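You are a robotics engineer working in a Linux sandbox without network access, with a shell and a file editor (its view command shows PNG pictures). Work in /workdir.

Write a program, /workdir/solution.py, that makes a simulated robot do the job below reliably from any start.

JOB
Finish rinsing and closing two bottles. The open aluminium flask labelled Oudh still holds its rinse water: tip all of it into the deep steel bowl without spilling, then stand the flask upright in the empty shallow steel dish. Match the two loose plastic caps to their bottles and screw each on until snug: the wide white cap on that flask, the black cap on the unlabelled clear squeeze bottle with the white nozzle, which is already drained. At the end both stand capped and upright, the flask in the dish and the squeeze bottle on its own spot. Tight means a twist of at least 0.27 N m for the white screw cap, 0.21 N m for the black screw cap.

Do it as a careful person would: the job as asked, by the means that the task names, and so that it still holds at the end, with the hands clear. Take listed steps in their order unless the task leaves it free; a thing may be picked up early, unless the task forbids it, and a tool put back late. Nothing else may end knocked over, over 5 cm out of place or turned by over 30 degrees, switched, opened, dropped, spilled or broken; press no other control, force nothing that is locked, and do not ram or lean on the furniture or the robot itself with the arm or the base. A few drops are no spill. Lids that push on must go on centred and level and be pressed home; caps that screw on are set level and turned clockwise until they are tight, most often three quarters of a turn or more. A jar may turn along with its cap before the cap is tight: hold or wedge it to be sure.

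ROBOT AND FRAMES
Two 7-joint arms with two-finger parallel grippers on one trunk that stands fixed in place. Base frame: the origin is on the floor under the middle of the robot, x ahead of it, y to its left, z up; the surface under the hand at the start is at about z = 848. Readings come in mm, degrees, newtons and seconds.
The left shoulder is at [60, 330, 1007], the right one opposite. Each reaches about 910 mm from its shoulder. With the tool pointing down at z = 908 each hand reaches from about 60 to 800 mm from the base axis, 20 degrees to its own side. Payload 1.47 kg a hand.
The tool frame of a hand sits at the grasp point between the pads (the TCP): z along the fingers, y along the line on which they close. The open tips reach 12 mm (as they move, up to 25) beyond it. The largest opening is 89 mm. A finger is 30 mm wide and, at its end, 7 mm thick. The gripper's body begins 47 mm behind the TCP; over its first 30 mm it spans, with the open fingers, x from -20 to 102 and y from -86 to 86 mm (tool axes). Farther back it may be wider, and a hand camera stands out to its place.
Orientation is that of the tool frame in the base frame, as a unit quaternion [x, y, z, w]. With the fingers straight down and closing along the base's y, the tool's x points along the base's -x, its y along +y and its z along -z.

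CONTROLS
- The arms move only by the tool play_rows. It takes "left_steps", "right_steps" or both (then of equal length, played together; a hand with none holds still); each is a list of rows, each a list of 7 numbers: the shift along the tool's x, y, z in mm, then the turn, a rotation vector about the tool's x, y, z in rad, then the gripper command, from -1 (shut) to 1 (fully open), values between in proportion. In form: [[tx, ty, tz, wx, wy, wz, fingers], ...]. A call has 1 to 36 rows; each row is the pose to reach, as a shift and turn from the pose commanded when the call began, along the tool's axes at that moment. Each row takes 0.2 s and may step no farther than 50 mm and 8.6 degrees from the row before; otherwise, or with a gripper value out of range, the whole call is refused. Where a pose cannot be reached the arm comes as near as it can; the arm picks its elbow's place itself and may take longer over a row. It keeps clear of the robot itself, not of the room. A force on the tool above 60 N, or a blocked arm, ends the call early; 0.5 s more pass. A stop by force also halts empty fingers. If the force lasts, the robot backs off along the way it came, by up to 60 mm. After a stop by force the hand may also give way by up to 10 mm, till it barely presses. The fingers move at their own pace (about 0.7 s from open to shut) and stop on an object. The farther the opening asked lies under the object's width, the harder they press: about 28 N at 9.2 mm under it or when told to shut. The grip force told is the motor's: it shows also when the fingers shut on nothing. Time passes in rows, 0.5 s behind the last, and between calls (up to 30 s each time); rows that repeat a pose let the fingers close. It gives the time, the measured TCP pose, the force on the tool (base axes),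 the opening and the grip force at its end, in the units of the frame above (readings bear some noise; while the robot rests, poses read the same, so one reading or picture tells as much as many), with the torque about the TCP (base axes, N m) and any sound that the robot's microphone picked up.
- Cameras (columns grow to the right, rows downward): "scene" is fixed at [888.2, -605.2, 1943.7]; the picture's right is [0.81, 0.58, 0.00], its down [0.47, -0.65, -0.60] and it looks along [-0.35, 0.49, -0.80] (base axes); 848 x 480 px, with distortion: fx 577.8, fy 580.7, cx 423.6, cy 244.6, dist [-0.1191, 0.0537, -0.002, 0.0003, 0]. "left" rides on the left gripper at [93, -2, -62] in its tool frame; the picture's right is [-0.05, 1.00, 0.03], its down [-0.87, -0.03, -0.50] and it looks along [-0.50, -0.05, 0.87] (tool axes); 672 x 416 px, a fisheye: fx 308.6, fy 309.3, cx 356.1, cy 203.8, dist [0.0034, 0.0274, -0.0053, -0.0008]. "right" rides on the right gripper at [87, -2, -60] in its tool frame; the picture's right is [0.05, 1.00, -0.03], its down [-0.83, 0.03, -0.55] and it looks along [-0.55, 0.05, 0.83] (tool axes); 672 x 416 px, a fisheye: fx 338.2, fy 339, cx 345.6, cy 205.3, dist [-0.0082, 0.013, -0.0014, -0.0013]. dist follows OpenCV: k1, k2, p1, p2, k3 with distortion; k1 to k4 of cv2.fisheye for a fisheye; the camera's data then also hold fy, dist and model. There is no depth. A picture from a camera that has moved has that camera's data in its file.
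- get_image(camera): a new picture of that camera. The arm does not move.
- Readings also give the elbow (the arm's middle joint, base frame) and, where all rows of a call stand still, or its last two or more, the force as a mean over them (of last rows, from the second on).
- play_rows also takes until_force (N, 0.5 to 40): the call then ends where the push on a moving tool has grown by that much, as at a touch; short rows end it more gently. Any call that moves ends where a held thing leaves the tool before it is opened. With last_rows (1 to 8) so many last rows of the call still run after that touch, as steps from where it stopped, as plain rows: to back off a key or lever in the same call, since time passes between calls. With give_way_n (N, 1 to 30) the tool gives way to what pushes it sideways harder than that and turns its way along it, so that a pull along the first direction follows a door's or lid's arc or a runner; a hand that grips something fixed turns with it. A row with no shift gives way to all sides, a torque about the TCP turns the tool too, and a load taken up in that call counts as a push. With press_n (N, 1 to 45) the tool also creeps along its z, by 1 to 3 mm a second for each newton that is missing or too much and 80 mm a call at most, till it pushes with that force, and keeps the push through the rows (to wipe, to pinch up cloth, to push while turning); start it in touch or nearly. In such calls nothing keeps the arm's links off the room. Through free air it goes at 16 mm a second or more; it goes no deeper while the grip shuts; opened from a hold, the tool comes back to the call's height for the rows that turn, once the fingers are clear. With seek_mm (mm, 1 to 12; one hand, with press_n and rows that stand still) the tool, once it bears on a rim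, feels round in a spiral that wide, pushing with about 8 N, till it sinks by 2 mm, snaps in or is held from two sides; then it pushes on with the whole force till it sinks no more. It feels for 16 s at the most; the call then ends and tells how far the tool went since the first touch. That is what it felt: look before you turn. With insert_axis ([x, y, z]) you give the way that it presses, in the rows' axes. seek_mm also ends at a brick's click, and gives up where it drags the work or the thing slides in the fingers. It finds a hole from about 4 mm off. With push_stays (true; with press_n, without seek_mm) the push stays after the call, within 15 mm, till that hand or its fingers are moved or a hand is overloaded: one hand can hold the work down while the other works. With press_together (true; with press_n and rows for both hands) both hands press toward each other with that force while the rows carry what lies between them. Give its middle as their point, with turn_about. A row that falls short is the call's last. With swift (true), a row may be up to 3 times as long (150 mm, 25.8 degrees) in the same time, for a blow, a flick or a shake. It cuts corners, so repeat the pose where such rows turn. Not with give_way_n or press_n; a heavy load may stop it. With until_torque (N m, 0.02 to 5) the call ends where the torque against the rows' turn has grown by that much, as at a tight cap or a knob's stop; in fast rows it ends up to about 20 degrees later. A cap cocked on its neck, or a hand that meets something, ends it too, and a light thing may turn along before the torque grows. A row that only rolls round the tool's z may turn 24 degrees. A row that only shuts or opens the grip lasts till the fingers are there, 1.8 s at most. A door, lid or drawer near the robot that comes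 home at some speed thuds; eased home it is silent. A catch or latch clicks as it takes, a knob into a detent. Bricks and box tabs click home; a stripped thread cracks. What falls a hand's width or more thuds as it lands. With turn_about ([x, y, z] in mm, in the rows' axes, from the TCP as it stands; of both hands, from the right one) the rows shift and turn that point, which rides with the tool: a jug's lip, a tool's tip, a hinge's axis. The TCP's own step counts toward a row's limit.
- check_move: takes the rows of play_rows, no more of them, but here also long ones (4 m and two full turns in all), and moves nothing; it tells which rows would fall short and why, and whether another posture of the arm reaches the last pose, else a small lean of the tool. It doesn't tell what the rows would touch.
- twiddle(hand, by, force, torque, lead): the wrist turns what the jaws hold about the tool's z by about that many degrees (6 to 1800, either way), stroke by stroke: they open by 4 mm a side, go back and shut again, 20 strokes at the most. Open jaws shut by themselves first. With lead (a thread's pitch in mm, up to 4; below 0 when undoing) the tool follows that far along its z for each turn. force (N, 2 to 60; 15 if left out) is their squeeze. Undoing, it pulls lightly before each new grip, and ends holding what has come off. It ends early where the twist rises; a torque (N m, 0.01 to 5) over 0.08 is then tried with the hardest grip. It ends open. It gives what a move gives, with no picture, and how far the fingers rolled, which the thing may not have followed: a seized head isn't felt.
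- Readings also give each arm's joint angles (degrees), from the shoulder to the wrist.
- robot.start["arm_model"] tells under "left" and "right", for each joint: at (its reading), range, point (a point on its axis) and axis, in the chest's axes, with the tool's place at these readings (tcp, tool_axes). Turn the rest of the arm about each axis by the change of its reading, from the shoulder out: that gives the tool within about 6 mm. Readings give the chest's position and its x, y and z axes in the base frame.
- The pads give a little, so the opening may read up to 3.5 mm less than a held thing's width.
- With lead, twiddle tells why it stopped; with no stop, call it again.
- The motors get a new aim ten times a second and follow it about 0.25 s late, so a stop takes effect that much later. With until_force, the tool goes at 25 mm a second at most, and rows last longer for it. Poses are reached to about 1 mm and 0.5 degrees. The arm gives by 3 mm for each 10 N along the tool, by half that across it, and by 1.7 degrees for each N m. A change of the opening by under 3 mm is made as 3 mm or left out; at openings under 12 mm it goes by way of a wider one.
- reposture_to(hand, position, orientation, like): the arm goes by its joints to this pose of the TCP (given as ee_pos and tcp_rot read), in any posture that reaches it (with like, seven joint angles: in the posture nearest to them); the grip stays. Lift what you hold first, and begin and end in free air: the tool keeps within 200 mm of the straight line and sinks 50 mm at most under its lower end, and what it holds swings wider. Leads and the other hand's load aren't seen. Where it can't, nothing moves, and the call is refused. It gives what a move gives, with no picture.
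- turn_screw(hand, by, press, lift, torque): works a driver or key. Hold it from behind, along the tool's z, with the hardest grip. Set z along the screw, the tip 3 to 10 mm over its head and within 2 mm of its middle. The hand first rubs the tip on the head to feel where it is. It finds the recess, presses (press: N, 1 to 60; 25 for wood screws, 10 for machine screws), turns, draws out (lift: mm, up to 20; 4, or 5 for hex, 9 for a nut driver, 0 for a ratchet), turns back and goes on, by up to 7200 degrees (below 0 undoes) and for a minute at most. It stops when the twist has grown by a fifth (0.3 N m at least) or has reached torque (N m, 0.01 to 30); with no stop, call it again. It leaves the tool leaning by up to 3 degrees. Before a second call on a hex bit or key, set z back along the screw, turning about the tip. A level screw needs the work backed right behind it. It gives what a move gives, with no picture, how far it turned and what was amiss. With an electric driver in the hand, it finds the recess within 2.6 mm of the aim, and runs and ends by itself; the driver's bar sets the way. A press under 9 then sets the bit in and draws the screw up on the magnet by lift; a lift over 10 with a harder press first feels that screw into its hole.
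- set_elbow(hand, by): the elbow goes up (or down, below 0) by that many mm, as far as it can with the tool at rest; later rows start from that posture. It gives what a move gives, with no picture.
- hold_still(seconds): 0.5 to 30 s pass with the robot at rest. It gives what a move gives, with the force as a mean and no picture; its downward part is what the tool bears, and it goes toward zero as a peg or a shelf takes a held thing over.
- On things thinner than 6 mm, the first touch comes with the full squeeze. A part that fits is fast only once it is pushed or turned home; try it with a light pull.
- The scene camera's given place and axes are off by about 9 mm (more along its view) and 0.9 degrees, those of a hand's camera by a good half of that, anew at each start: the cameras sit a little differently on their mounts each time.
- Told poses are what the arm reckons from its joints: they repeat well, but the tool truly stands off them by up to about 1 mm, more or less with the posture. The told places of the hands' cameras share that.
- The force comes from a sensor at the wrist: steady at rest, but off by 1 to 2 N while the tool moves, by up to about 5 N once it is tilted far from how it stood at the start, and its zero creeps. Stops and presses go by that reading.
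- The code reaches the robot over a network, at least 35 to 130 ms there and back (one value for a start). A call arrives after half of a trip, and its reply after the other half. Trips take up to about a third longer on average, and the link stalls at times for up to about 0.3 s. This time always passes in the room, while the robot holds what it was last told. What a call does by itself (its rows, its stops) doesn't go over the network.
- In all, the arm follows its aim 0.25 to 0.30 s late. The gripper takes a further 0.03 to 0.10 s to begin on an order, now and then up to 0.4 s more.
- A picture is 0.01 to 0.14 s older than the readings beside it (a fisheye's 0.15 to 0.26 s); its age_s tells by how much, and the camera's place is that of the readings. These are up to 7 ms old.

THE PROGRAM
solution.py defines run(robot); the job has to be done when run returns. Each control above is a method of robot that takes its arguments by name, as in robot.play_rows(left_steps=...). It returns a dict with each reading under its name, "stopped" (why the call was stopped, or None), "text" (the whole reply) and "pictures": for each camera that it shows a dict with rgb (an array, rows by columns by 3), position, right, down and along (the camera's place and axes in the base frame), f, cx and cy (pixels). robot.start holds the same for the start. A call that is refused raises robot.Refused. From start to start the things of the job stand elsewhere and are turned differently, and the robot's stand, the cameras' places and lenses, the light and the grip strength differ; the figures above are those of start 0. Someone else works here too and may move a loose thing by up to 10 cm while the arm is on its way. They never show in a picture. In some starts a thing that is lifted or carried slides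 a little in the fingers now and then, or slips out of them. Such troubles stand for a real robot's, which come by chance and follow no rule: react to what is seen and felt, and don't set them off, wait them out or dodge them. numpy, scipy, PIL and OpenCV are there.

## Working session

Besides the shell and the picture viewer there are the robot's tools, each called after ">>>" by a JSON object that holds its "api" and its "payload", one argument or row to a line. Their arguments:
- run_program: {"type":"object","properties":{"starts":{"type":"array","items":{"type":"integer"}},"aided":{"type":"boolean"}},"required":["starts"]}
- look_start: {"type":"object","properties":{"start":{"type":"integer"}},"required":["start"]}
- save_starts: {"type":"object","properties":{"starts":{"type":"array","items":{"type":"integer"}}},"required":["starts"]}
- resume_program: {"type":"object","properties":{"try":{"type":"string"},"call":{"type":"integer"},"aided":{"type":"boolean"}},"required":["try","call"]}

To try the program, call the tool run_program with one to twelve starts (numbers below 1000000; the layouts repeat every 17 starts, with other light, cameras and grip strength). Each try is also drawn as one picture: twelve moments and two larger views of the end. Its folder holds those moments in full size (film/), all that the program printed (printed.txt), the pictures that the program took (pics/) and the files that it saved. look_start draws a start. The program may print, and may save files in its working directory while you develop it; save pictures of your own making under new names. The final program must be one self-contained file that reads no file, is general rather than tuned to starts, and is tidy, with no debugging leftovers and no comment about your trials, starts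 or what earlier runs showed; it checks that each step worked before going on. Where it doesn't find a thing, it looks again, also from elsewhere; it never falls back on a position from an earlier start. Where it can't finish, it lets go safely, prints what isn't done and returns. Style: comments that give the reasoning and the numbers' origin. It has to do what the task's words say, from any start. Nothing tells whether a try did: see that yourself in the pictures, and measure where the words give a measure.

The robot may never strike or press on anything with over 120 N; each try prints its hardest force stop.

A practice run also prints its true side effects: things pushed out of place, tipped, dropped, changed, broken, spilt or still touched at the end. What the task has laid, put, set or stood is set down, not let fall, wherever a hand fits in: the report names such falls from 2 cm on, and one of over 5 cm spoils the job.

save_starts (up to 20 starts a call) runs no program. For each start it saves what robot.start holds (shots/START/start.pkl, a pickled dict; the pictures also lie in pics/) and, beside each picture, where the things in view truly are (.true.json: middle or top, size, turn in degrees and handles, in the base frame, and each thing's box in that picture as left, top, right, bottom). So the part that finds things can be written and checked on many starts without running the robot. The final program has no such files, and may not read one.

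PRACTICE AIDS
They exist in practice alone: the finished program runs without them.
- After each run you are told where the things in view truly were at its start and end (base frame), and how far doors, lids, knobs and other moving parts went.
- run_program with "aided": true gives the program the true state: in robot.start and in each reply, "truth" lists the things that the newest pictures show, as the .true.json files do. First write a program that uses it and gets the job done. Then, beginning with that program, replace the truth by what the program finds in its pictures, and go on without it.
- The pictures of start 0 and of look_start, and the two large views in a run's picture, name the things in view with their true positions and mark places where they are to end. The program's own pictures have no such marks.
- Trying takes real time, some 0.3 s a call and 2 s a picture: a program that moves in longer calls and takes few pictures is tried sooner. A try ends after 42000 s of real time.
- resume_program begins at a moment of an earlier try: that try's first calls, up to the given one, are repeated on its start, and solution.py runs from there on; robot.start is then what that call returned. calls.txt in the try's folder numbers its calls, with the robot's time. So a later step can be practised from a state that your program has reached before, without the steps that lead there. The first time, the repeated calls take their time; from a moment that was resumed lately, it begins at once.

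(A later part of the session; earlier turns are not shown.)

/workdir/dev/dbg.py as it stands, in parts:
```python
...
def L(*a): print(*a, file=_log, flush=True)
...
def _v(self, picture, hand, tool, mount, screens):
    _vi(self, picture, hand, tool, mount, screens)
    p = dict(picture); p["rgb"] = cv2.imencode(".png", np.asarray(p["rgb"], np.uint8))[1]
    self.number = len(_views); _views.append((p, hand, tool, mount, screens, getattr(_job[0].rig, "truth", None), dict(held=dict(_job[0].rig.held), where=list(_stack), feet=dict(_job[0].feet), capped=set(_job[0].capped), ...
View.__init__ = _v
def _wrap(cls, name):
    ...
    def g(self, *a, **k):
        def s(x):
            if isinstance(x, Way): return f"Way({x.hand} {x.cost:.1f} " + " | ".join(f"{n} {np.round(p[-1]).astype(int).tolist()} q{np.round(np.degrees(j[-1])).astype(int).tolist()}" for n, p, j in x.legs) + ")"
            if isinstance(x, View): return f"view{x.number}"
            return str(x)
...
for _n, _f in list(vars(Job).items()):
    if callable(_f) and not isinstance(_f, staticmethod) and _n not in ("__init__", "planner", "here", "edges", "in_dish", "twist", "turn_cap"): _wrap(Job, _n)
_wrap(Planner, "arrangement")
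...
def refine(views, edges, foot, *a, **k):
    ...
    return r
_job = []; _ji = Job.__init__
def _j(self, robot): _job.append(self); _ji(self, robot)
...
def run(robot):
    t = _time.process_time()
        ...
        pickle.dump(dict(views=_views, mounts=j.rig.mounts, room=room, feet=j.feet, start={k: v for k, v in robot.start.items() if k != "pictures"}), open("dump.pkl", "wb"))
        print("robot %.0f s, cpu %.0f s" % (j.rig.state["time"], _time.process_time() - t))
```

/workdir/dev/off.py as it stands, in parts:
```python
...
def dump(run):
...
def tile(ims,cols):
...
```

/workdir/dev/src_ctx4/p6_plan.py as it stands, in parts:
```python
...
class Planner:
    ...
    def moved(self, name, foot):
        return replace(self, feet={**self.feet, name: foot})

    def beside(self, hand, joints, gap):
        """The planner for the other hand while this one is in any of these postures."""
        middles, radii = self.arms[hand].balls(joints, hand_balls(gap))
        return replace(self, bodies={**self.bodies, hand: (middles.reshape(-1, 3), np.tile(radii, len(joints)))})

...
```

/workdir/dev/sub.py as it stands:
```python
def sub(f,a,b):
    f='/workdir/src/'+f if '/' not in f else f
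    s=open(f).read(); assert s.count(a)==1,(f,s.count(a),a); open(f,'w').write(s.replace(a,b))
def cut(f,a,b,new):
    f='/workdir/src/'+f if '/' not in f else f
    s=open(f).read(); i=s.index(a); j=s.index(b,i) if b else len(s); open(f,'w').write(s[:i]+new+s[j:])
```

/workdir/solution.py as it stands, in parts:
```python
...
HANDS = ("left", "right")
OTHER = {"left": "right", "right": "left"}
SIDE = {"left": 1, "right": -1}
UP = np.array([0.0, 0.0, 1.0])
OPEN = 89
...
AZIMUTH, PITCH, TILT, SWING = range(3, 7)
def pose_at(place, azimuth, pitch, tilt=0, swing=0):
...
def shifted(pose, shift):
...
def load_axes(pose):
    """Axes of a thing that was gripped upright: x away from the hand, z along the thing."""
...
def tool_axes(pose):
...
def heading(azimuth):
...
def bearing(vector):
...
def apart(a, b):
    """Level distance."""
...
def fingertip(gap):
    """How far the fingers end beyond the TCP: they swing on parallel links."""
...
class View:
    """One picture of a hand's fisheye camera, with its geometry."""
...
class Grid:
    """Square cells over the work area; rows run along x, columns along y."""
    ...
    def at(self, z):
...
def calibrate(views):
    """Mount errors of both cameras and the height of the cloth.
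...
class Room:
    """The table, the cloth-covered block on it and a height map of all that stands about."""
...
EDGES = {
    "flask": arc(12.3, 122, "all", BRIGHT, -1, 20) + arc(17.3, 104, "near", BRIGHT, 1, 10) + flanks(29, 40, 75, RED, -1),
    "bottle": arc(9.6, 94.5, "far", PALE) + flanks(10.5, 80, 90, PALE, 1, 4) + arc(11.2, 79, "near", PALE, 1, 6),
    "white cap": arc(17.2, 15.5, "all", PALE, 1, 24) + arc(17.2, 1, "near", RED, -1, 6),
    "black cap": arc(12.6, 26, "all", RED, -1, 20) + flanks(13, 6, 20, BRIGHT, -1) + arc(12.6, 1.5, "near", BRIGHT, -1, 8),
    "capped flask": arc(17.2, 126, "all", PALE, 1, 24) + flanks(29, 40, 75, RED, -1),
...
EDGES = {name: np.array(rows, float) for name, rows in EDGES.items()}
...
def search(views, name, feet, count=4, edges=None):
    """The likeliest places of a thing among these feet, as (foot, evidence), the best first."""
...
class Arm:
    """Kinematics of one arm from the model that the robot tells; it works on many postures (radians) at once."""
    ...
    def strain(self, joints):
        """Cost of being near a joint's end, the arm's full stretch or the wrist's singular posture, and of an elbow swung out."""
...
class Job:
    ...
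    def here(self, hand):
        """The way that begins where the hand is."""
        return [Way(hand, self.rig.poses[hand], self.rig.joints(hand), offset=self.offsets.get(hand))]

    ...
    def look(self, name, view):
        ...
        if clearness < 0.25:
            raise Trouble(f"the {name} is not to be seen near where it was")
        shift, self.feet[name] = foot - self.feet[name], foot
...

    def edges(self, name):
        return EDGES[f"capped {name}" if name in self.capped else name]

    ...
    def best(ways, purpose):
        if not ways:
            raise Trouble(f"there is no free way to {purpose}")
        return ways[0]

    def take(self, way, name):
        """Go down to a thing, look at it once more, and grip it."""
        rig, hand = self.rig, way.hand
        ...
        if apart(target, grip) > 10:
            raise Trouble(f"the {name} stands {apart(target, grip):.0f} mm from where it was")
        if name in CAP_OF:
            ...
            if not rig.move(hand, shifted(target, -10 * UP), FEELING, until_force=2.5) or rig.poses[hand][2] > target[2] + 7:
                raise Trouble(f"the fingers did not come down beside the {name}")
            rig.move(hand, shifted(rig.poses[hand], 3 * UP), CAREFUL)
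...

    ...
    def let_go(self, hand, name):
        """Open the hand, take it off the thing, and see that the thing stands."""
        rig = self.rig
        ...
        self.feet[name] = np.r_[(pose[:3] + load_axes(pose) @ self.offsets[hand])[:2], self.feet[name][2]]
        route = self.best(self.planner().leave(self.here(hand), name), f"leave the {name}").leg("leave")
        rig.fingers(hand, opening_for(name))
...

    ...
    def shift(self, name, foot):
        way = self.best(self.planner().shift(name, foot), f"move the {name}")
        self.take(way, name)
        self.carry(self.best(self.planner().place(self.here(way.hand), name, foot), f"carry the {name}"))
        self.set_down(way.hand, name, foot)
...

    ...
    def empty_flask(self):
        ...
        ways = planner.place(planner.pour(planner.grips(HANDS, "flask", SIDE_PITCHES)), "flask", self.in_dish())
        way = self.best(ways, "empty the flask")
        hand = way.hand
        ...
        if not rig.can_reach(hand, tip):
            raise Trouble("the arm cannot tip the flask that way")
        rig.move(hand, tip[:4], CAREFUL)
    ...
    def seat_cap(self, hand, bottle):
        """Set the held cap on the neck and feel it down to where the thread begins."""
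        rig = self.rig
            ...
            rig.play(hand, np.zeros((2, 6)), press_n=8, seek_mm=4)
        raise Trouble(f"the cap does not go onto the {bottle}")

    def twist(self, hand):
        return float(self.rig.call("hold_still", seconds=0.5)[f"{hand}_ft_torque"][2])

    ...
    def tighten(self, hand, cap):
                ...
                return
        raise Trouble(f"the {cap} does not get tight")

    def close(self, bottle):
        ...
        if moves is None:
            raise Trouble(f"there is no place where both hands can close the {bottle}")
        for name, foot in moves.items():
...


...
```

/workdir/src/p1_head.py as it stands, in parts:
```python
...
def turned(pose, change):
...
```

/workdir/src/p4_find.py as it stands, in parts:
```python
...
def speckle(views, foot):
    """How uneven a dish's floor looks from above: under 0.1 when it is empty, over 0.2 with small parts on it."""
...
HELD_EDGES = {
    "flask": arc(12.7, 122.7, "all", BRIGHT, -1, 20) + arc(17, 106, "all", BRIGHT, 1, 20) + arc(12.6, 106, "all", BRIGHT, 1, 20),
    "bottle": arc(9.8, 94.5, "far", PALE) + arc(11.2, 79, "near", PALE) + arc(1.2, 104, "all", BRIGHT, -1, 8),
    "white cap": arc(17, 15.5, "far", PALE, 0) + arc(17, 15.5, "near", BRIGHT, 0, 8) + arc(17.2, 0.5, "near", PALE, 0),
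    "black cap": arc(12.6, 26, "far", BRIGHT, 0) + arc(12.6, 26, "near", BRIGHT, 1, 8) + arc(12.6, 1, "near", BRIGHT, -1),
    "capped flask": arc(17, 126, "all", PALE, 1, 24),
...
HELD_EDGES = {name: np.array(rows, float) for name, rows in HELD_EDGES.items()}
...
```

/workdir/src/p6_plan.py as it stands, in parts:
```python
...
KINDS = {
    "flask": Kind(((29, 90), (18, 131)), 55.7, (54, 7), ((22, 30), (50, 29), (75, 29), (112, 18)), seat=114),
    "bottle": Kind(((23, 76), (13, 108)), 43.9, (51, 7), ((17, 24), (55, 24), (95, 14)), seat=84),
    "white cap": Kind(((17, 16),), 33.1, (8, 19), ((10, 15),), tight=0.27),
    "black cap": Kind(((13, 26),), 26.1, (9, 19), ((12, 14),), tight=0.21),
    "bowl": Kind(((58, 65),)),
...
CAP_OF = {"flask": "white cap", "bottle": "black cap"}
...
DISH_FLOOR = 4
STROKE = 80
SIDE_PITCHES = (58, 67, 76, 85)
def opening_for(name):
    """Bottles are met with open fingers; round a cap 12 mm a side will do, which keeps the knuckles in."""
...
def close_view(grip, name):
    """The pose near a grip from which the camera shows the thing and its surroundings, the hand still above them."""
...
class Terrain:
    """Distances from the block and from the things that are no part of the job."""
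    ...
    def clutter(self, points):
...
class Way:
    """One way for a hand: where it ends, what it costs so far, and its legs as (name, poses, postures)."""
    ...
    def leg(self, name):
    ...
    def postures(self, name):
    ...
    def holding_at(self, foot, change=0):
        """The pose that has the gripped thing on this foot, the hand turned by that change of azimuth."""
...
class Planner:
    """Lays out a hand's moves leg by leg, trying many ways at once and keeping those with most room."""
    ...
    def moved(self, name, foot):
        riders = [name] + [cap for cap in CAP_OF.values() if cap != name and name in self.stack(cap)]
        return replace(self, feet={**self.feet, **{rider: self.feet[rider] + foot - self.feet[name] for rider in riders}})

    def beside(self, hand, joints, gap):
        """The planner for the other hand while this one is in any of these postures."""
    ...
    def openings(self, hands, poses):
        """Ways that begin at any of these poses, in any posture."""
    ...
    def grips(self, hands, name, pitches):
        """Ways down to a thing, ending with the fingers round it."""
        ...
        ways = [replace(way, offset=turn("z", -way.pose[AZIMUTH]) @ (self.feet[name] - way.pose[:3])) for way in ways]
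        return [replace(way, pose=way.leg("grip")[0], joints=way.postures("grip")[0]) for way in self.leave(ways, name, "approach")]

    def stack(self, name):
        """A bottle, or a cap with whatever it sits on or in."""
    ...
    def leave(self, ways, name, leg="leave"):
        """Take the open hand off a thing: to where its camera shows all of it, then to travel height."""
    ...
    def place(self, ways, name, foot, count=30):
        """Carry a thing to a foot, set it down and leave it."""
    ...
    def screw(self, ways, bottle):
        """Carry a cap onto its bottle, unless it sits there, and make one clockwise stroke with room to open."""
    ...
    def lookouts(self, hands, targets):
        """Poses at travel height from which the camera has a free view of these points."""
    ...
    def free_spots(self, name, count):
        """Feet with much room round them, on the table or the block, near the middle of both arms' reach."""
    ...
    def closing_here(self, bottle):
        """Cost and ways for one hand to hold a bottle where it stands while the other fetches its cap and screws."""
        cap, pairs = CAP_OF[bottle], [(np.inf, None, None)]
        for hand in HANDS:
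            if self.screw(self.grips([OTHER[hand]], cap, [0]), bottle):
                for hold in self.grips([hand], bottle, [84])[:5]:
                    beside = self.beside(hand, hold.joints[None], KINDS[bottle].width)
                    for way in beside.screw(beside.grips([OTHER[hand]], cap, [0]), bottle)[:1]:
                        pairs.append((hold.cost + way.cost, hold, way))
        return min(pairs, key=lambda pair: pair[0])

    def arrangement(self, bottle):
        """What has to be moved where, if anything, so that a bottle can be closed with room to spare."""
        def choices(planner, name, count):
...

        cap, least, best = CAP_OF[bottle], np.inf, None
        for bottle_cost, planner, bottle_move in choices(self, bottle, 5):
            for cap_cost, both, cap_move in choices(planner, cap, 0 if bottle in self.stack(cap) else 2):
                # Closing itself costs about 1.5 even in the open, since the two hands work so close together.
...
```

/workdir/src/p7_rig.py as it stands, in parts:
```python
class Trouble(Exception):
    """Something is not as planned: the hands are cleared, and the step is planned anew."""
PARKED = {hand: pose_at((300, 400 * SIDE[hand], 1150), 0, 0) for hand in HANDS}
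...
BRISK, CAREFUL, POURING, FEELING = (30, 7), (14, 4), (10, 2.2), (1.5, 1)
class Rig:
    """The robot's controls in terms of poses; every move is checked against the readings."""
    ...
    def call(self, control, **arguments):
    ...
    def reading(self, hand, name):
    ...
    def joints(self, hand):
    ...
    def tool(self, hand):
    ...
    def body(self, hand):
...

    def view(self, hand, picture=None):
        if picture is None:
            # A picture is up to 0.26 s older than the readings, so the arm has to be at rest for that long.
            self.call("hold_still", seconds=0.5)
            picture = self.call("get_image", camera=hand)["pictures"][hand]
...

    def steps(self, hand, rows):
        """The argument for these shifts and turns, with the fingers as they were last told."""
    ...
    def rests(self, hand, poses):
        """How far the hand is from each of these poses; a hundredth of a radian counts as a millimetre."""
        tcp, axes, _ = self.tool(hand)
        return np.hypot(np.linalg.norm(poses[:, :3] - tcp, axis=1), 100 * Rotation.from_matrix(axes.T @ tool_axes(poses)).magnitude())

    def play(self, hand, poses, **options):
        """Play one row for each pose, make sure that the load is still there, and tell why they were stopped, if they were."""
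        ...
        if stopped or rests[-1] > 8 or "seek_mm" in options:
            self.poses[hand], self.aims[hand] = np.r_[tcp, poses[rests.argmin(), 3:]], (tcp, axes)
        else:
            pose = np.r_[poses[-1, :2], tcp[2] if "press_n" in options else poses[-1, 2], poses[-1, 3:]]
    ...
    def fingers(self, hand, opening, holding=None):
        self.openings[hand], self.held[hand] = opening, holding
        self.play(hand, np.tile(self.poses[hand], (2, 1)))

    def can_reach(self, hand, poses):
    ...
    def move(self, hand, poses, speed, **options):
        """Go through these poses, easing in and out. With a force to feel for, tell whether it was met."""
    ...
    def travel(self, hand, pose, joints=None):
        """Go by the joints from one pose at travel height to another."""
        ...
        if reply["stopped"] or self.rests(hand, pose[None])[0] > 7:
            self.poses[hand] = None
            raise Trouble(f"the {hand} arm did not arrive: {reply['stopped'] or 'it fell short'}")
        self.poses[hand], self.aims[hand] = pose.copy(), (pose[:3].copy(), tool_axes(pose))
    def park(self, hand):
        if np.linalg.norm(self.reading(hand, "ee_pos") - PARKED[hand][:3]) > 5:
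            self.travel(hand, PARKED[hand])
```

```bash
cd /workdir && cat > /tmp/e.py <<'EOF'
exec(open('/workdir/dev/sub.py').read())
sub('p6_plan.py','''        riders = [name] + [cap for cap in CAP_OF.values() if cap != name and name in self.stack(cap)]
        return replace(self, feet={**self.feet, **{rider: self.feet[rider] + foot - self.feet[name] for rider in riders}})''','''        return replace(self, feet={**self.feet, name: foot})

    def with_cap(self, bottle):
        """The planner that knows a place for this bottle's cap: on its neck, unless it lies about."""
        cap = CAP_OF[bottle]
        return self if cap in self.feet else self.moved(cap, self.feet[bottle] + KINDS[bottle].seat * UP)''')
sub('p6_plan.py','choices(planner, cap, 0 if bottle in self.stack(cap) else 2):','choices(planner, cap, 2 * (cap in self.feet)):')
cut('p6_plan.py','        cap, pairs = CAP_OF','        return min(pairs','''        cap, pairs = CAP_OF[bottle], [(np.inf, None, None)]

        def screwing(planner, hand):
            return planner.screw(planner.grips([hand], cap, [0]), bottle)[:1]

        for hand in HANDS:
            if screwing(self.with_cap(bottle), OTHER[hand]):
                for hold in self.grips([hand], bottle, [84])[:5]:
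                    for way in screwing(self.with_cap(bottle).beside(hand, hold.joints[None], KINDS[bottle].width), OTHER[hand]):
                        pairs.append((hold.cost + way.cost, hold, way))
''')
sub('p7_rig.py','''            self.poses[hand], self.aims[hand] = np.r_[tcp, poses[rests.argmin(), 3:]], (tcp, axes)
''','''            pose = np.r_[tcp, poses[rests.argmin(), 3:]]
            self.poses[hand] = turned(pose, Rotation.from_matrix(axes @ tool_axes(pose).T).as_rotvec(degrees=True)[2])
            self.aims[hand] = tcp, axes
''')
sub('p7_rig.py','np.tile(self.poses[hand], (2, 1))','np.tile(self.poses[hand], (3, 1))')
sub('p7_rig.py','''            self.poses[hand] = None
''','''            tcp, axes, _ = self.tool(hand)
            toward, tilt, swing = Rotation.from_matrix(axes * (1, -1, -1)).as_euler("ZYZ", degrees=True)
            self.poses[hand], self.aims[hand] = pose_at(tcp, toward + swing, 0, tilt, swing), (tcp, axes)
''')
cut('p7_rig.py','    def view(','    def steps(','''    def view(self, hand):
        # A picture is up to 0.26 s older than the readings, so the arm has to be at rest for that long.
        self.call("hold_still", seconds=0.5)
        picture = self.call("get_image", camera=hand)["pictures"][hand]
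        return View(picture, hand, self.tool(hand), self.mounts[hand], self.body(OTHER[hand]))

''')
EOF
python /tmp/e.py; cat > src/p8_job.py <<'EOF'


# The left hand's looks over the work area (x, y, z, azimuth, pitch); the right hand's are their mirror images.
SURVEY = ((430, 170, 1060, -90, 20), (380, 60, 1060, 0, 35), (520, 120, 1080, -20, 65), (730, 90, 1060, -25, 40),
          (600, 80, 1060, 60, 20), (640, 230, 1060, -80, 45), (720, 390, 1060, -10, 15), (470, 440, 1080, -25, 50))


class Job:
    """What is known of the things, how far the job has come, and its steps."""

    def __init__(self, robot):
        self.rig = Rig(robot)
        self.terrain = None
        self.feet = {}  # where each thing stands, or last stood; a cap that is on its bottle has none
        self.offsets = {}  # for each hand, as in Way
        self.emptied = self.dished = False
        self.screwed = {}  # for each bottle that has its cap on, the degrees by which that was turned
        self.tight = set()
        self.spot, self.bottle_turn = None, 0  # where the squeeze bottle was first lifted, and its turn since

    def planner(self):
        bodies = {hand: self.rig.body(hand) for hand in HANDS}
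        return Planner(self.rig.arms, self.terrain, dict(self.feet), bodies, self.bottle_turn)

    def here(self, hand):
        """The way that begins where the hand is."""
        return Way(hand, self.rig.poses[hand], self.rig.joints(hand), offset=self.offsets.get(hand))

    @staticmethod
    def best(ways, purpose):
        if not ways:
            raise Trouble(f"there is no free way to {purpose}")
        return ways[0]

    def guise(self, name):
        return f"capped {name}" if name in self.screwed else name

    def home(self, bottle):
        if bottle == "flask":
            return self.feet["dish"] + DISH_FLOOR * UP
        return self.feet[bottle] if self.spot is None else self.spot

    def at_home(self, bottle):
        # The dish's floor leaves the flask 12 mm of play.
        return bottle in self.feet and np.linalg.norm(self.feet[bottle] - self.home(bottle)) < 9

    def survey(self, attempt):
        """Look over the whole work area with both hands, and find everything anew."""
        rig = self.rig
        # Further surveys look from other places, and from higher up, since the flask may then stand on the block.
        change = (-20, 0, 30, 8 * (-1) ** attempt, 0) if attempt else 0
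        views = [rig.view(hand) for hand in HANDS]
        rig.park("right")
        for hand in HANDS:
            for x, y, z, azimuth, pitch in np.add(SURVEY, change):
                rig.travel(hand, pose_at((x, SIDE[hand] * y, z), SIDE[hand] * azimuth, pitch))
                views.append(rig.view(hand))
            rig.park(hand)
        rig.mounts, cloth_z, misfit = calibrate(views)
        # Views that are well calibrated agree to 0.3 mm.
        if misfit > 1.5:
            raise Trouble("the pictures do not agree with each other")
        room, feet = Room(views, cloth_z), {}
        for name in ["dish", "bowl", *CAP_OF] + [cap for bottle, cap in CAP_OF.items() if bottle not in self.screwed]:
            feet[name] = self.find(name, views, room, feet)
        self.feet, self.terrain = feet, Terrain(room, feet)

    def find(self, name, views, room, found):
        """A thing's foot, wherever in both arms' reach it stands."""
        cells = room.grid.at(room.ground)[room.block | ndimage.binary_dilation(room.rises > 0, iterations=6)]
        cells = cells[np.abs(cells[:, 1]) < 450]
        for vessel in found.keys() & {"dish", "bowl"}:
            cells[apart(cells, found[vessel]) < 35, 2] += DISH_FLOOR
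        if self.terrain:
            # The other dishes and the stock bottles with their black caps look much like things of the job.
            cells = cells[self.terrain.clutter(cells + 0.7 * KINDS[name].tiers[-1][1] * UP) > 8]

        def merit(candidate):
            foot, clearness = candidate
            if name in self.feet:
                return clearness - apart(foot, self.feet[name]) / 2000
            return clearness - (speckle(views, foot) if name == "dish" else 0)

        foot, clearness = max(search(views, EDGES[self.guise(name)], cells), key=merit)
        # A thing that is there shows with 0.5 to 0.9, anything else in reach with 0.35 at the most.
        if clearness < 0.42:
            raise Trouble(f"the {name} is not to be seen standing anywhere")
        return foot

    def has_moved(self, name, view, tolerance=0):
        """Look for a thing where it was. If it stands farther off than the tolerance, its place is put right."""
        edges = EDGES[self.guise(name)]
        foot, clearness = refine([view], edges, self.feet[name])
        if clearness < 0.45 or apart(foot, self.feet[name]) > 4:
            around = self.feet[name] + Grid(3, (-120, -120), (121, 121)).at(0).reshape(-1, 3)
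            elsewhere, there = search([view], edges, around)[0]
            if there > max(clearness + 0.1, 0.4):
                foot, clearness = elsewhere, there
        if clearness < 0.28:
            raise Trouble(f"the {name} is not to be seen near where it was")
        moved = apart(foot, self.feet[name]) > tolerance
        if moved:
            self.feet[name] = foot
        return moved

    def has_slid(self, hand):
        """Look at the held thing. If it has slid in the fingers, pose and offset are made to tell how it now sits."""
        rig, way = self.rig, self.here(hand)
        edges, up = HELD_EDGES[self.guise(rig.held[hand])], load_axes(way.pose)[:, 2]
        foot, lean, clearness = slide_seen(rig.view(hand), edges, way.foot(), up)
        pose = way.pose.copy()
        pose[[PITCH, TILT]] -= lean
        top_shift = foot - way.foot() + edges[:, 2].max() * (load_axes(pose)[:, 2] - up)
        # The fit itself scatters by up to 2.5 mm and 3 degrees.
        slid = clearness > 0.42 and (np.linalg.norm(top_shift) > 3 or abs(lean) > 4)
        if slid:
            rig.poses[hand], self.offsets[hand] = pose, (foot - pose[:3]) @ load_axes(pose)
        return slid

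    def post_lookout(self, names, way=None):
        """Have a hand look at these things, from where it is out of the other's way. Tells which hand."""
        planner, hands = self.planner(), HANDS
        if way:
            planner = planner.beside(way.hand, np.vstack([joints[::-3] for _, _, joints in way.legs]), OPEN)
            hands = [OTHER[way.hand]]
        rims = [self.feet[name] + radius * heading(np.arange(0, 360, 45)) + top * UP
                for name in names for radius, top in KINDS[name].tiers[:1]]
        lookout = self.best(planner.lookouts(hands, np.vstack(rims)), f"look at the {names[0]}")
        self.rig.travel(lookout.hand, lookout.pose, lookout.joints)
        return lookout.hand

    def approach(self, way, name):
        rig, hand = self.rig, way.hand
        rig.travel(hand, way.leg("approach")[-1], way.postures("approach")[-1])
        rig.fingers(hand, opening_for(name))
        rig.move(hand, close_view(way.leg("grip")[0], name), BRISK)

    def take(self, way, name):
        """Go down to a thing, look at it once more, and grip it."""
        rig, hand, grip = self.rig, way.hand, way.leg("grip")[0]
        self.approach(way, name)
        self.has_moved(name, rig.view(hand))
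        target = replace(way, pose=grip).holding_at(self.feet[name])
        if apart(target, grip) > 10:
            raise Trouble(f"the {name} stands {apart(target, grip):.0f} mm from where it was")
        if name in CAP_OF:
            if rig.move(hand, target, CAREFUL, until_force=6):
                raise Trouble(f"the fingers met something on their way round the {name}")
        else:
            # The fingertips feel for the ground, so that they get as much of the low cap as they can.
            rig.move(hand, shifted(target, 30 * UP), CAREFUL)
            if not self.touch_down(hand, target, 7) or rig.poses[hand][2] > target[2] + 7:
                raise Trouble(f"the fingers did not come down beside the {name}")
            rig.move(hand, shifted(rig.poses[hand], 3 * UP), CAREFUL)
        rig.fingers(hand, 0, holding=name)
        # The jaws centre the thing between them.
        self.offsets[hand] = (self.feet[name] - rig.reading(hand, "ee_pos")) @ load_axes(grip) * (1, 0, 1)

    def touch_down(self, hand, target, margin):
        """Go down to a pose, slowly from this far above it, and up to 15 mm beyond. Tells whether something was felt."""
        return (self.rig.move(hand, shifted(target, margin * UP), CAREFUL, until_force=5)
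                or self.rig.move(hand, shifted(target, -15 * UP), FEELING, until_force=3))

    def carry(self, hand, plan, watched=None):
        """Take the held thing over its goal; the way is planned anew when it slides or the watched goal is moved."""
        rig, name = self.rig, self.rig.held[hand]
        if name == "bottle":
            self.spot = self.home(name)
        for _ in range(8):
            way = self.best(plan(self.planner(), [self.here(hand)]), f"carry the {name}")
            rig.move(hand, way.leg("lift"), CAREFUL)
            if self.has_slid(hand):
                continue
            rig.move(hand, way.leg("cross"), CAREFUL)
            if name == "bottle":
                self.bottle_turn += rig.poses[hand][AZIMUTH] - way.leg("lift")[-1, AZIMUTH]
            if not self.has_slid(hand) and not (watched and self.has_moved(watched, rig.view(OTHER[hand]), 7)):
                return way
        raise Trouble(f"the {name} does not keep still in the fingers")

    def let_go(self, hand, name):
        """Open the hand, take it off the thing, and see that the thing stands."""
        rig = self.rig
        ways = self.planner().leave([self.here(hand)], name)
        rig.fingers(hand, opening_for(name))
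        rig.move(hand, close_view(rig.poses[hand], name), CAREFUL)
        self.has_moved(name, rig.view(hand))
        rig.move(hand, self.best(ways, f"leave the {name}").pose, BRISK)

    def put(self, hand, foot=None):
        """Carry the held thing to a foot, or else into the dish, and let go when it is felt to stand there."""
        name = self.rig.held[hand]

        def goal():
            return self.home("flask") if foot is None else foot

        for _ in range(3):
            self.carry(hand, lambda planner, ways: planner.place(ways, name, goal()), "dish" if foot is None else None)
            # A touch at the wrong height means a slide, or the dish's rim, which stands 13 mm over its floor.
            if self.touch_down(hand, self.here(hand).holding_at(goal()), 25) and abs((self.here(hand).foot() - goal())[2]) < 7:
                self.feet[name] = goal()
                self.let_go(hand, name)
                return
        raise Trouble(f"the {name} does not come to stand")

    def park(self):
        for hand in HANDS:
            self.rig.park(hand)

    def shift(self, name, foot=None):
        """Stand a thing on another foot, or else in the dish."""
        way = self.best(self.planner().shift(name, self.home("flask") if foot is None else foot), f"move the {name}")
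        if foot is None:
            self.post_lookout(["dish"], way)
        self.take(way, name)
        self.put(way.hand, foot)
        self.park()

    def bring_home(self, bottle):
        if not self.at_home(bottle):
            self.shift(bottle, None if bottle == "flask" else self.home(bottle))
        if not self.at_home(bottle):
            raise Trouble(f"the {bottle} stands off its place")

    def pour(self, hand):
        """Tip the held flask out over the bowl and set it upright again. Tells whether it was tipped far enough."""
        rig = self.rig
        way = self.carry(hand, lambda planner, ways: planner.place(planner.pour(ways), "flask", self.home("flask")), "bowl")
        tip = np.vstack([rig.poses[hand], way.leg("tip")])
        if not rig.can_reach(hand, tip[1:]):
            raise Trouble("the arm cannot tip the flask that way")
        try:
            rig.move(hand, tip[1:5], CAREFUL)
            rig.move(hand, tip[5:], POURING)
            rig.call("hold_still", seconds=4)
        finally:
            rig.move(hand, tip[rig.rests(hand, tip).argmin()::-1], CAREFUL)
        self.has_slid(hand)
        # The tilt has 15 degrees to spare, which a slide in the fingers may have used up.
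        return abs(rig.poses[hand][TILT] - tip[0, TILT]) < 12

    def empty_flask(self):
        planner = self.planner()
        ways = planner.place(planner.pour(planner.grips(HANDS, "flask", SIDE_PITCHES)), "flask", self.home("flask"))
        way = self.best(ways, "empty the flask")
        lookout = self.post_lookout(["bowl", "dish"], way)
        self.take(way, "flask")
        if self.has_moved("bowl", self.rig.view(lookout), 10):
            raise Trouble("the bowl has been moved")
        self.emptied = self.pour(way.hand) or self.pour(way.hand)
        if not self.emptied:
            raise Trouble("the flask keeps turning in the fingers")
        self.put(way.hand)
        self.park()

    def seat_cap(self, hand, bottle):
        """Set the held cap on the neck and feel it down to where the thread begins."""
        rig, seat = self.rig, self.feet[bottle] + KINDS[bottle].seat * UP
        for _ in range(3):
            self.carry(hand, lambda planner, ways: planner.screw(ways, bottle))
            if not self.touch_down(hand, self.here(hand).holding_at(seat), 28):
                continue
            for width in (4, 4, 7):
                # A cap that rests on the lip or on the nozzle's shoulder is 8 mm or more too high.
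                if self.here(hand).foot()[2] > seat[2] + 4:
                    rig.play(hand, np.tile(rig.poses[hand], (2, 1)), press_n=8, seek_mm=width)
            if abs(self.here(hand).foot()[2] - seat[2]) <= 4:
                self.feet[bottle] = np.r_[self.here(hand).foot()[:2], self.feet[bottle][2]]
                self.screwed[bottle] = 0
                del self.feet[CAP_OF[bottle]]
                return
        raise Trouble(f"the cap does not go onto the {bottle}")

    def twist(self, hand):
        return float(self.rig.call("hold_still", seconds=0.5)[f"{hand}_ft_torque"][2])

    def wring(self, hand, zero, goal):
        """Turn on in small steps, reading the twist at rest, until it reaches the goal. Tells the highest reading."""
        twists = [0]
        while len(twists) <= 6 and twists[-1] < goal:
            # Both arms and their pads together give by 3 degrees for each N m.
            self.rig.play(hand, np.tile(turned(self.rig.poses[hand], -3 * (goal + 0.1 - twists[-1])), (2, 1)))
            twists.append(self.twist(hand) - zero)
        return max(twists)

    def tighten(self, hand, bottle):
        """Screw a cap on, stroke by stroke, until it stands more than the twist asked."""
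        rig, cap = self.rig, CAP_OF[bottle]
        width, tight = KINDS[cap].width, KINDS[cap].tight
        first = pose_at(self.feet[bottle] + (KINDS[bottle].seat + fingertip(width)) * UP, rig.poses[hand][AZIMUTH], 0)
        firm = 0
        for _ in range(18):
            rig.fingers(hand, width + 10)
            rig.move(hand, first, BRISK)
            zero = self.twist(hand)
            rig.fingers(hand, 0, holding=cap)
            # A light push makes the thread catch; from then on it draws the cap down by 0.7 mm a stroke.
            push = {"press_n": 4} if self.screwed[bottle] < 120 else {}
            stopped = rig.move(hand, shifted(turned(first, -STROKE), -0.7 * UP), CAREFUL, until_torque=1.15 * tight, **push)
            twist = self.wring(hand, zero, 1.6 * tight) if stopped else self.twist(hand) - zero
            stroke = first[AZIMUTH] - rig.poses[hand][AZIMUTH]
            if twist > tight and self.screwed[bottle] + stroke < 180:
                # No thread is that short: the cap sits cocked, and turning it back lets it drop into place.
                rig.move(hand, first, CAREFUL)
                continue
            self.screwed[bottle] += stroke
            # Pads that grip badly slip on the cap soon after it is tight; then three readings have to agree.
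            firm += twist > 1.15 * tight
            if twist >= 1.6 * tight or firm == 3:
                print(f"The {cap} is tight: {twist:.2f} N m after {self.screwed[bottle]:.0f} degrees.")
                self.tight.add(bottle)
                return
        raise Trouble(f"the {cap} does not get tight")

    def close(self, bottle):
        """Screw a bottle's cap on while the other hand holds it, if need be at a place that both hands reach."""
        rig, cap = self.rig, CAP_OF[bottle]
        for name, foot in self.planner().arrangement(bottle).items():
            self.shift(name, foot)
        _, hold, fetch = self.planner().closing_here(bottle)
        if not hold:
            raise Trouble(f"there is no place where both hands can close the {bottle}")
        self.take(hold, bottle)
        self.feet[bottle] = self.here(hold.hand).foot()
        hand = fetch.hand
        if bottle in self.screwed:
            self.approach(fetch, cap)
        else:
            self.take(fetch, cap)
            self.seat_cap(hand, bottle)
        self.tighten(hand, bottle)
        rig.fingers(hand, KINDS[cap].width + 10)
        way = self.best(self.planner().with_cap(bottle).leave([self.here(hand)], cap), f"leave the {cap}")
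        rig.move(hand, way.leg("leave"), BRISK)
        rig.park(hand)
        self.let_go(hold.hand, bottle)
        self.park()

    def inspect(self, bottle):
        hand = self.post_lookout([bottle])
        moved = self.has_moved(bottle, self.rig.view(hand), 10)
        self.park()
        if moved:
            raise Trouble(f"the {bottle} no longer stands in its place")

    def work(self):
        """Do, in the task's order, whatever is still to do."""
        if not self.emptied:
            self.empty_flask()
        if not self.dished:
            self.bring_home("flask")
            self.dished = True
        for bottle in CAP_OF:
            if bottle not in self.tight:
                self.close(bottle)
            self.bring_home(bottle)
        for bottle in CAP_OF:
            self.inspect(bottle)

    def undone(self):
        return (["the flask is not emptied"] * (not self.emptied)
                + [f"the {CAP_OF[bottle]} is not tight on the {bottle}" for bottle in CAP_OF if bottle not in self.tight]
                + [f"the {bottle} is not in its place" for bottle in CAP_OF if not self.at_home(bottle)])

    def put_aside(self, hand):
        """Stand a thing that is being carried where it stood before, or on a free spot."""
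        name = self.rig.held[hand]
        if name in self.feet and apart(self.here(hand).foot(), self.feet[name]) > 8:
            planner = self.planner()
            spots = [foot for foot in [self.feet[name], *planner.free_spots(name, 3)] if planner.place([self.here(hand)], name, foot)]
            self.put(hand, self.best(spots, f"put the {name} down"))

    def unload(self, hand):
        """If the fingers are still shut on something, open them only when it rests on what is under it."""
        rig = self.rig
        rig.held[hand], gap = None, rig.tool(hand)[2]
        if rig.openings[hand] == 0 and gap > 8:
            with contextlib.suppress(Trouble):
                drop = rig.poses[hand][2] - self.terrain.room.table_z
                rig.move(hand, shifted(rig.poses[hand], -drop * UP), FEELING, until_force=3)
            rig.fingers(hand, min(gap + 24, OPEN))

    def rise(self, hand):
        """Take the empty hand straight up off the things, then on to travel height, where the arm reaches less far."""
        rig, pose = self.rig, self.rig.poses[hand]
        if self.terrain and pose[2] < self.terrain.travel_z - 20:
            height, inward = self.terrain.travel_z - pose[2], heading(bearing(rig.arms[hand].shoulder - pose[:3]))
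            back = np.clip(apart(rig.arms[hand].shoulder, pose) - 600, 0, 150)
            rig.move(hand, [shifted(pose, min(height, 130) * UP), shifted(pose, height * UP + back * inward)], CAREFUL)

    def clear_hands(self):
        """Put down what is held and park both arms, the higher hand first."""
        rig = self.rig
        for hand in sorted(HANDS, key=lambda hand: -rig.reading(hand, "ee_pos")[2]):
            for step in (self.put_aside, self.unload, self.rise, rig.park):
                with contextlib.suppress(Trouble):
                    step(hand)


def run(robot):
    job = Job(robot)
    for attempt in range(7):
        try:
            job.survey(attempt)
            job.work()
            print("Done: the flask is emptied, and both bottles stand capped in their places.")
            return
        except Trouble as trouble:
            print(f"Trouble: {trouble}.")
            job.clear_hands()
    print(f"Not done: {'; '.join(job.undone() or ['the bottles could not be seen to stand in their places'])}.")
EOF
cat > /tmp/e.py <<'EOF'
exec(open('/workdir/dev/sub.py').read())
sub('p6_plan.py','CAP_OF[bottle], np.inf, None','CAP_OF[bottle], np.inf, {}')
sub('p7_rig.py','''            self.travel(hand, PARKED[hand])
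''','''            self.travel(hand, PARKED[hand])
        if self.openings[hand] != OPEN:
            self.fingers(hand, OPEN)
''')
f='/workdir/dev/dbg.py'
sub(f,'capped=set(_job[0].capped)','capped=set(_job[0].screwed), poses=dict(_job[0].rig.poses)')
sub(f,'("__init__", "planner", "here", "edges", "in_dish", "twist", "turn_cap")','("__init__", "planner", "here", "guise", "home", "at_home", "twist", "park")')
sub(f,'''            if isinstance(x, View)''','''            if isinstance(x, (list, Room, dict)) and name == "find" or callable(x): return "."
            if isinstance(x, View)''')
sub(f,'_job = [];','''_slide = slide_seen
def slide_seen(view, edges, foot, up):
    r = _slide(view, edges, foot, up); L("        slide", (r[0] - foot) @ view.tool[1], r[1], "%.2f" % r[2]); return r
_ti = Trouble.__init__
def _t(self, text): _ti(self, text); L("TROUBLE", text)
Trouble.__init__ = _t
_job = [];''')
sub(f,'''print("robot %.0f s, cpu %.0f s" % (j.rig.state["time"], _time.process_time() - t))''','''import resource; print("robot %.0f s, cpu %.0f s, %d MB" % (j.rig.state["time"], _time.process_time() - t, resource.getrusage(0).ru_maxrss // 1024))''')
EOF
python /tmp/e.py; dev/build.sh; python -m pyflakes solution.py 2>/dev/null | head
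cat > /tmp/r.py <<'EOF'
exec(open('/workdir/dev/off.py').read())
arms={h:Arm(dump('017_start14')['start'],h) for h in HANDS}
for ch in (0,(-20,0,30,8,0),(-20,0,30,-8,0)):
    for h in HANDS:
        o=[]
        for x,y,z,a,p in np.add(SURVEY,ch):
            q=arms[h].postures(pose_at((x,SIDE[h]*y,z),SIDE[h]*a,p)[None])[0]; o.append(arms[h].strain(q).min() if len(q) else np.inf)
        print(ch,h,np.array(o))
EOF
python /tmp/r.py
```

```text
1594 solution.py
0 left [0.   0.01 0.16 0.1  0.   0.   0.   0.  ]
0 right [0.   0.01 0.16 0.1  0.   0.   0.   0.  ]
(-20, 0, 30, 8, 0) left [0.   0.   0.05 0.07 0.01 0.   0.   0.  ]
(-20, 0, 30, 8, 0) right [0.   0.   0.05 0.07 0.01 0.   0.   0.  ]
(-20, 0, 30, -8, 0) left [0.   0.01 0.26 0.05 0.   0.   0.   0.  ]
(-20, 0, 30, -8, 0) right [0.   0.01 0.25 0.05 0.   0.   0.   0.  ]
```

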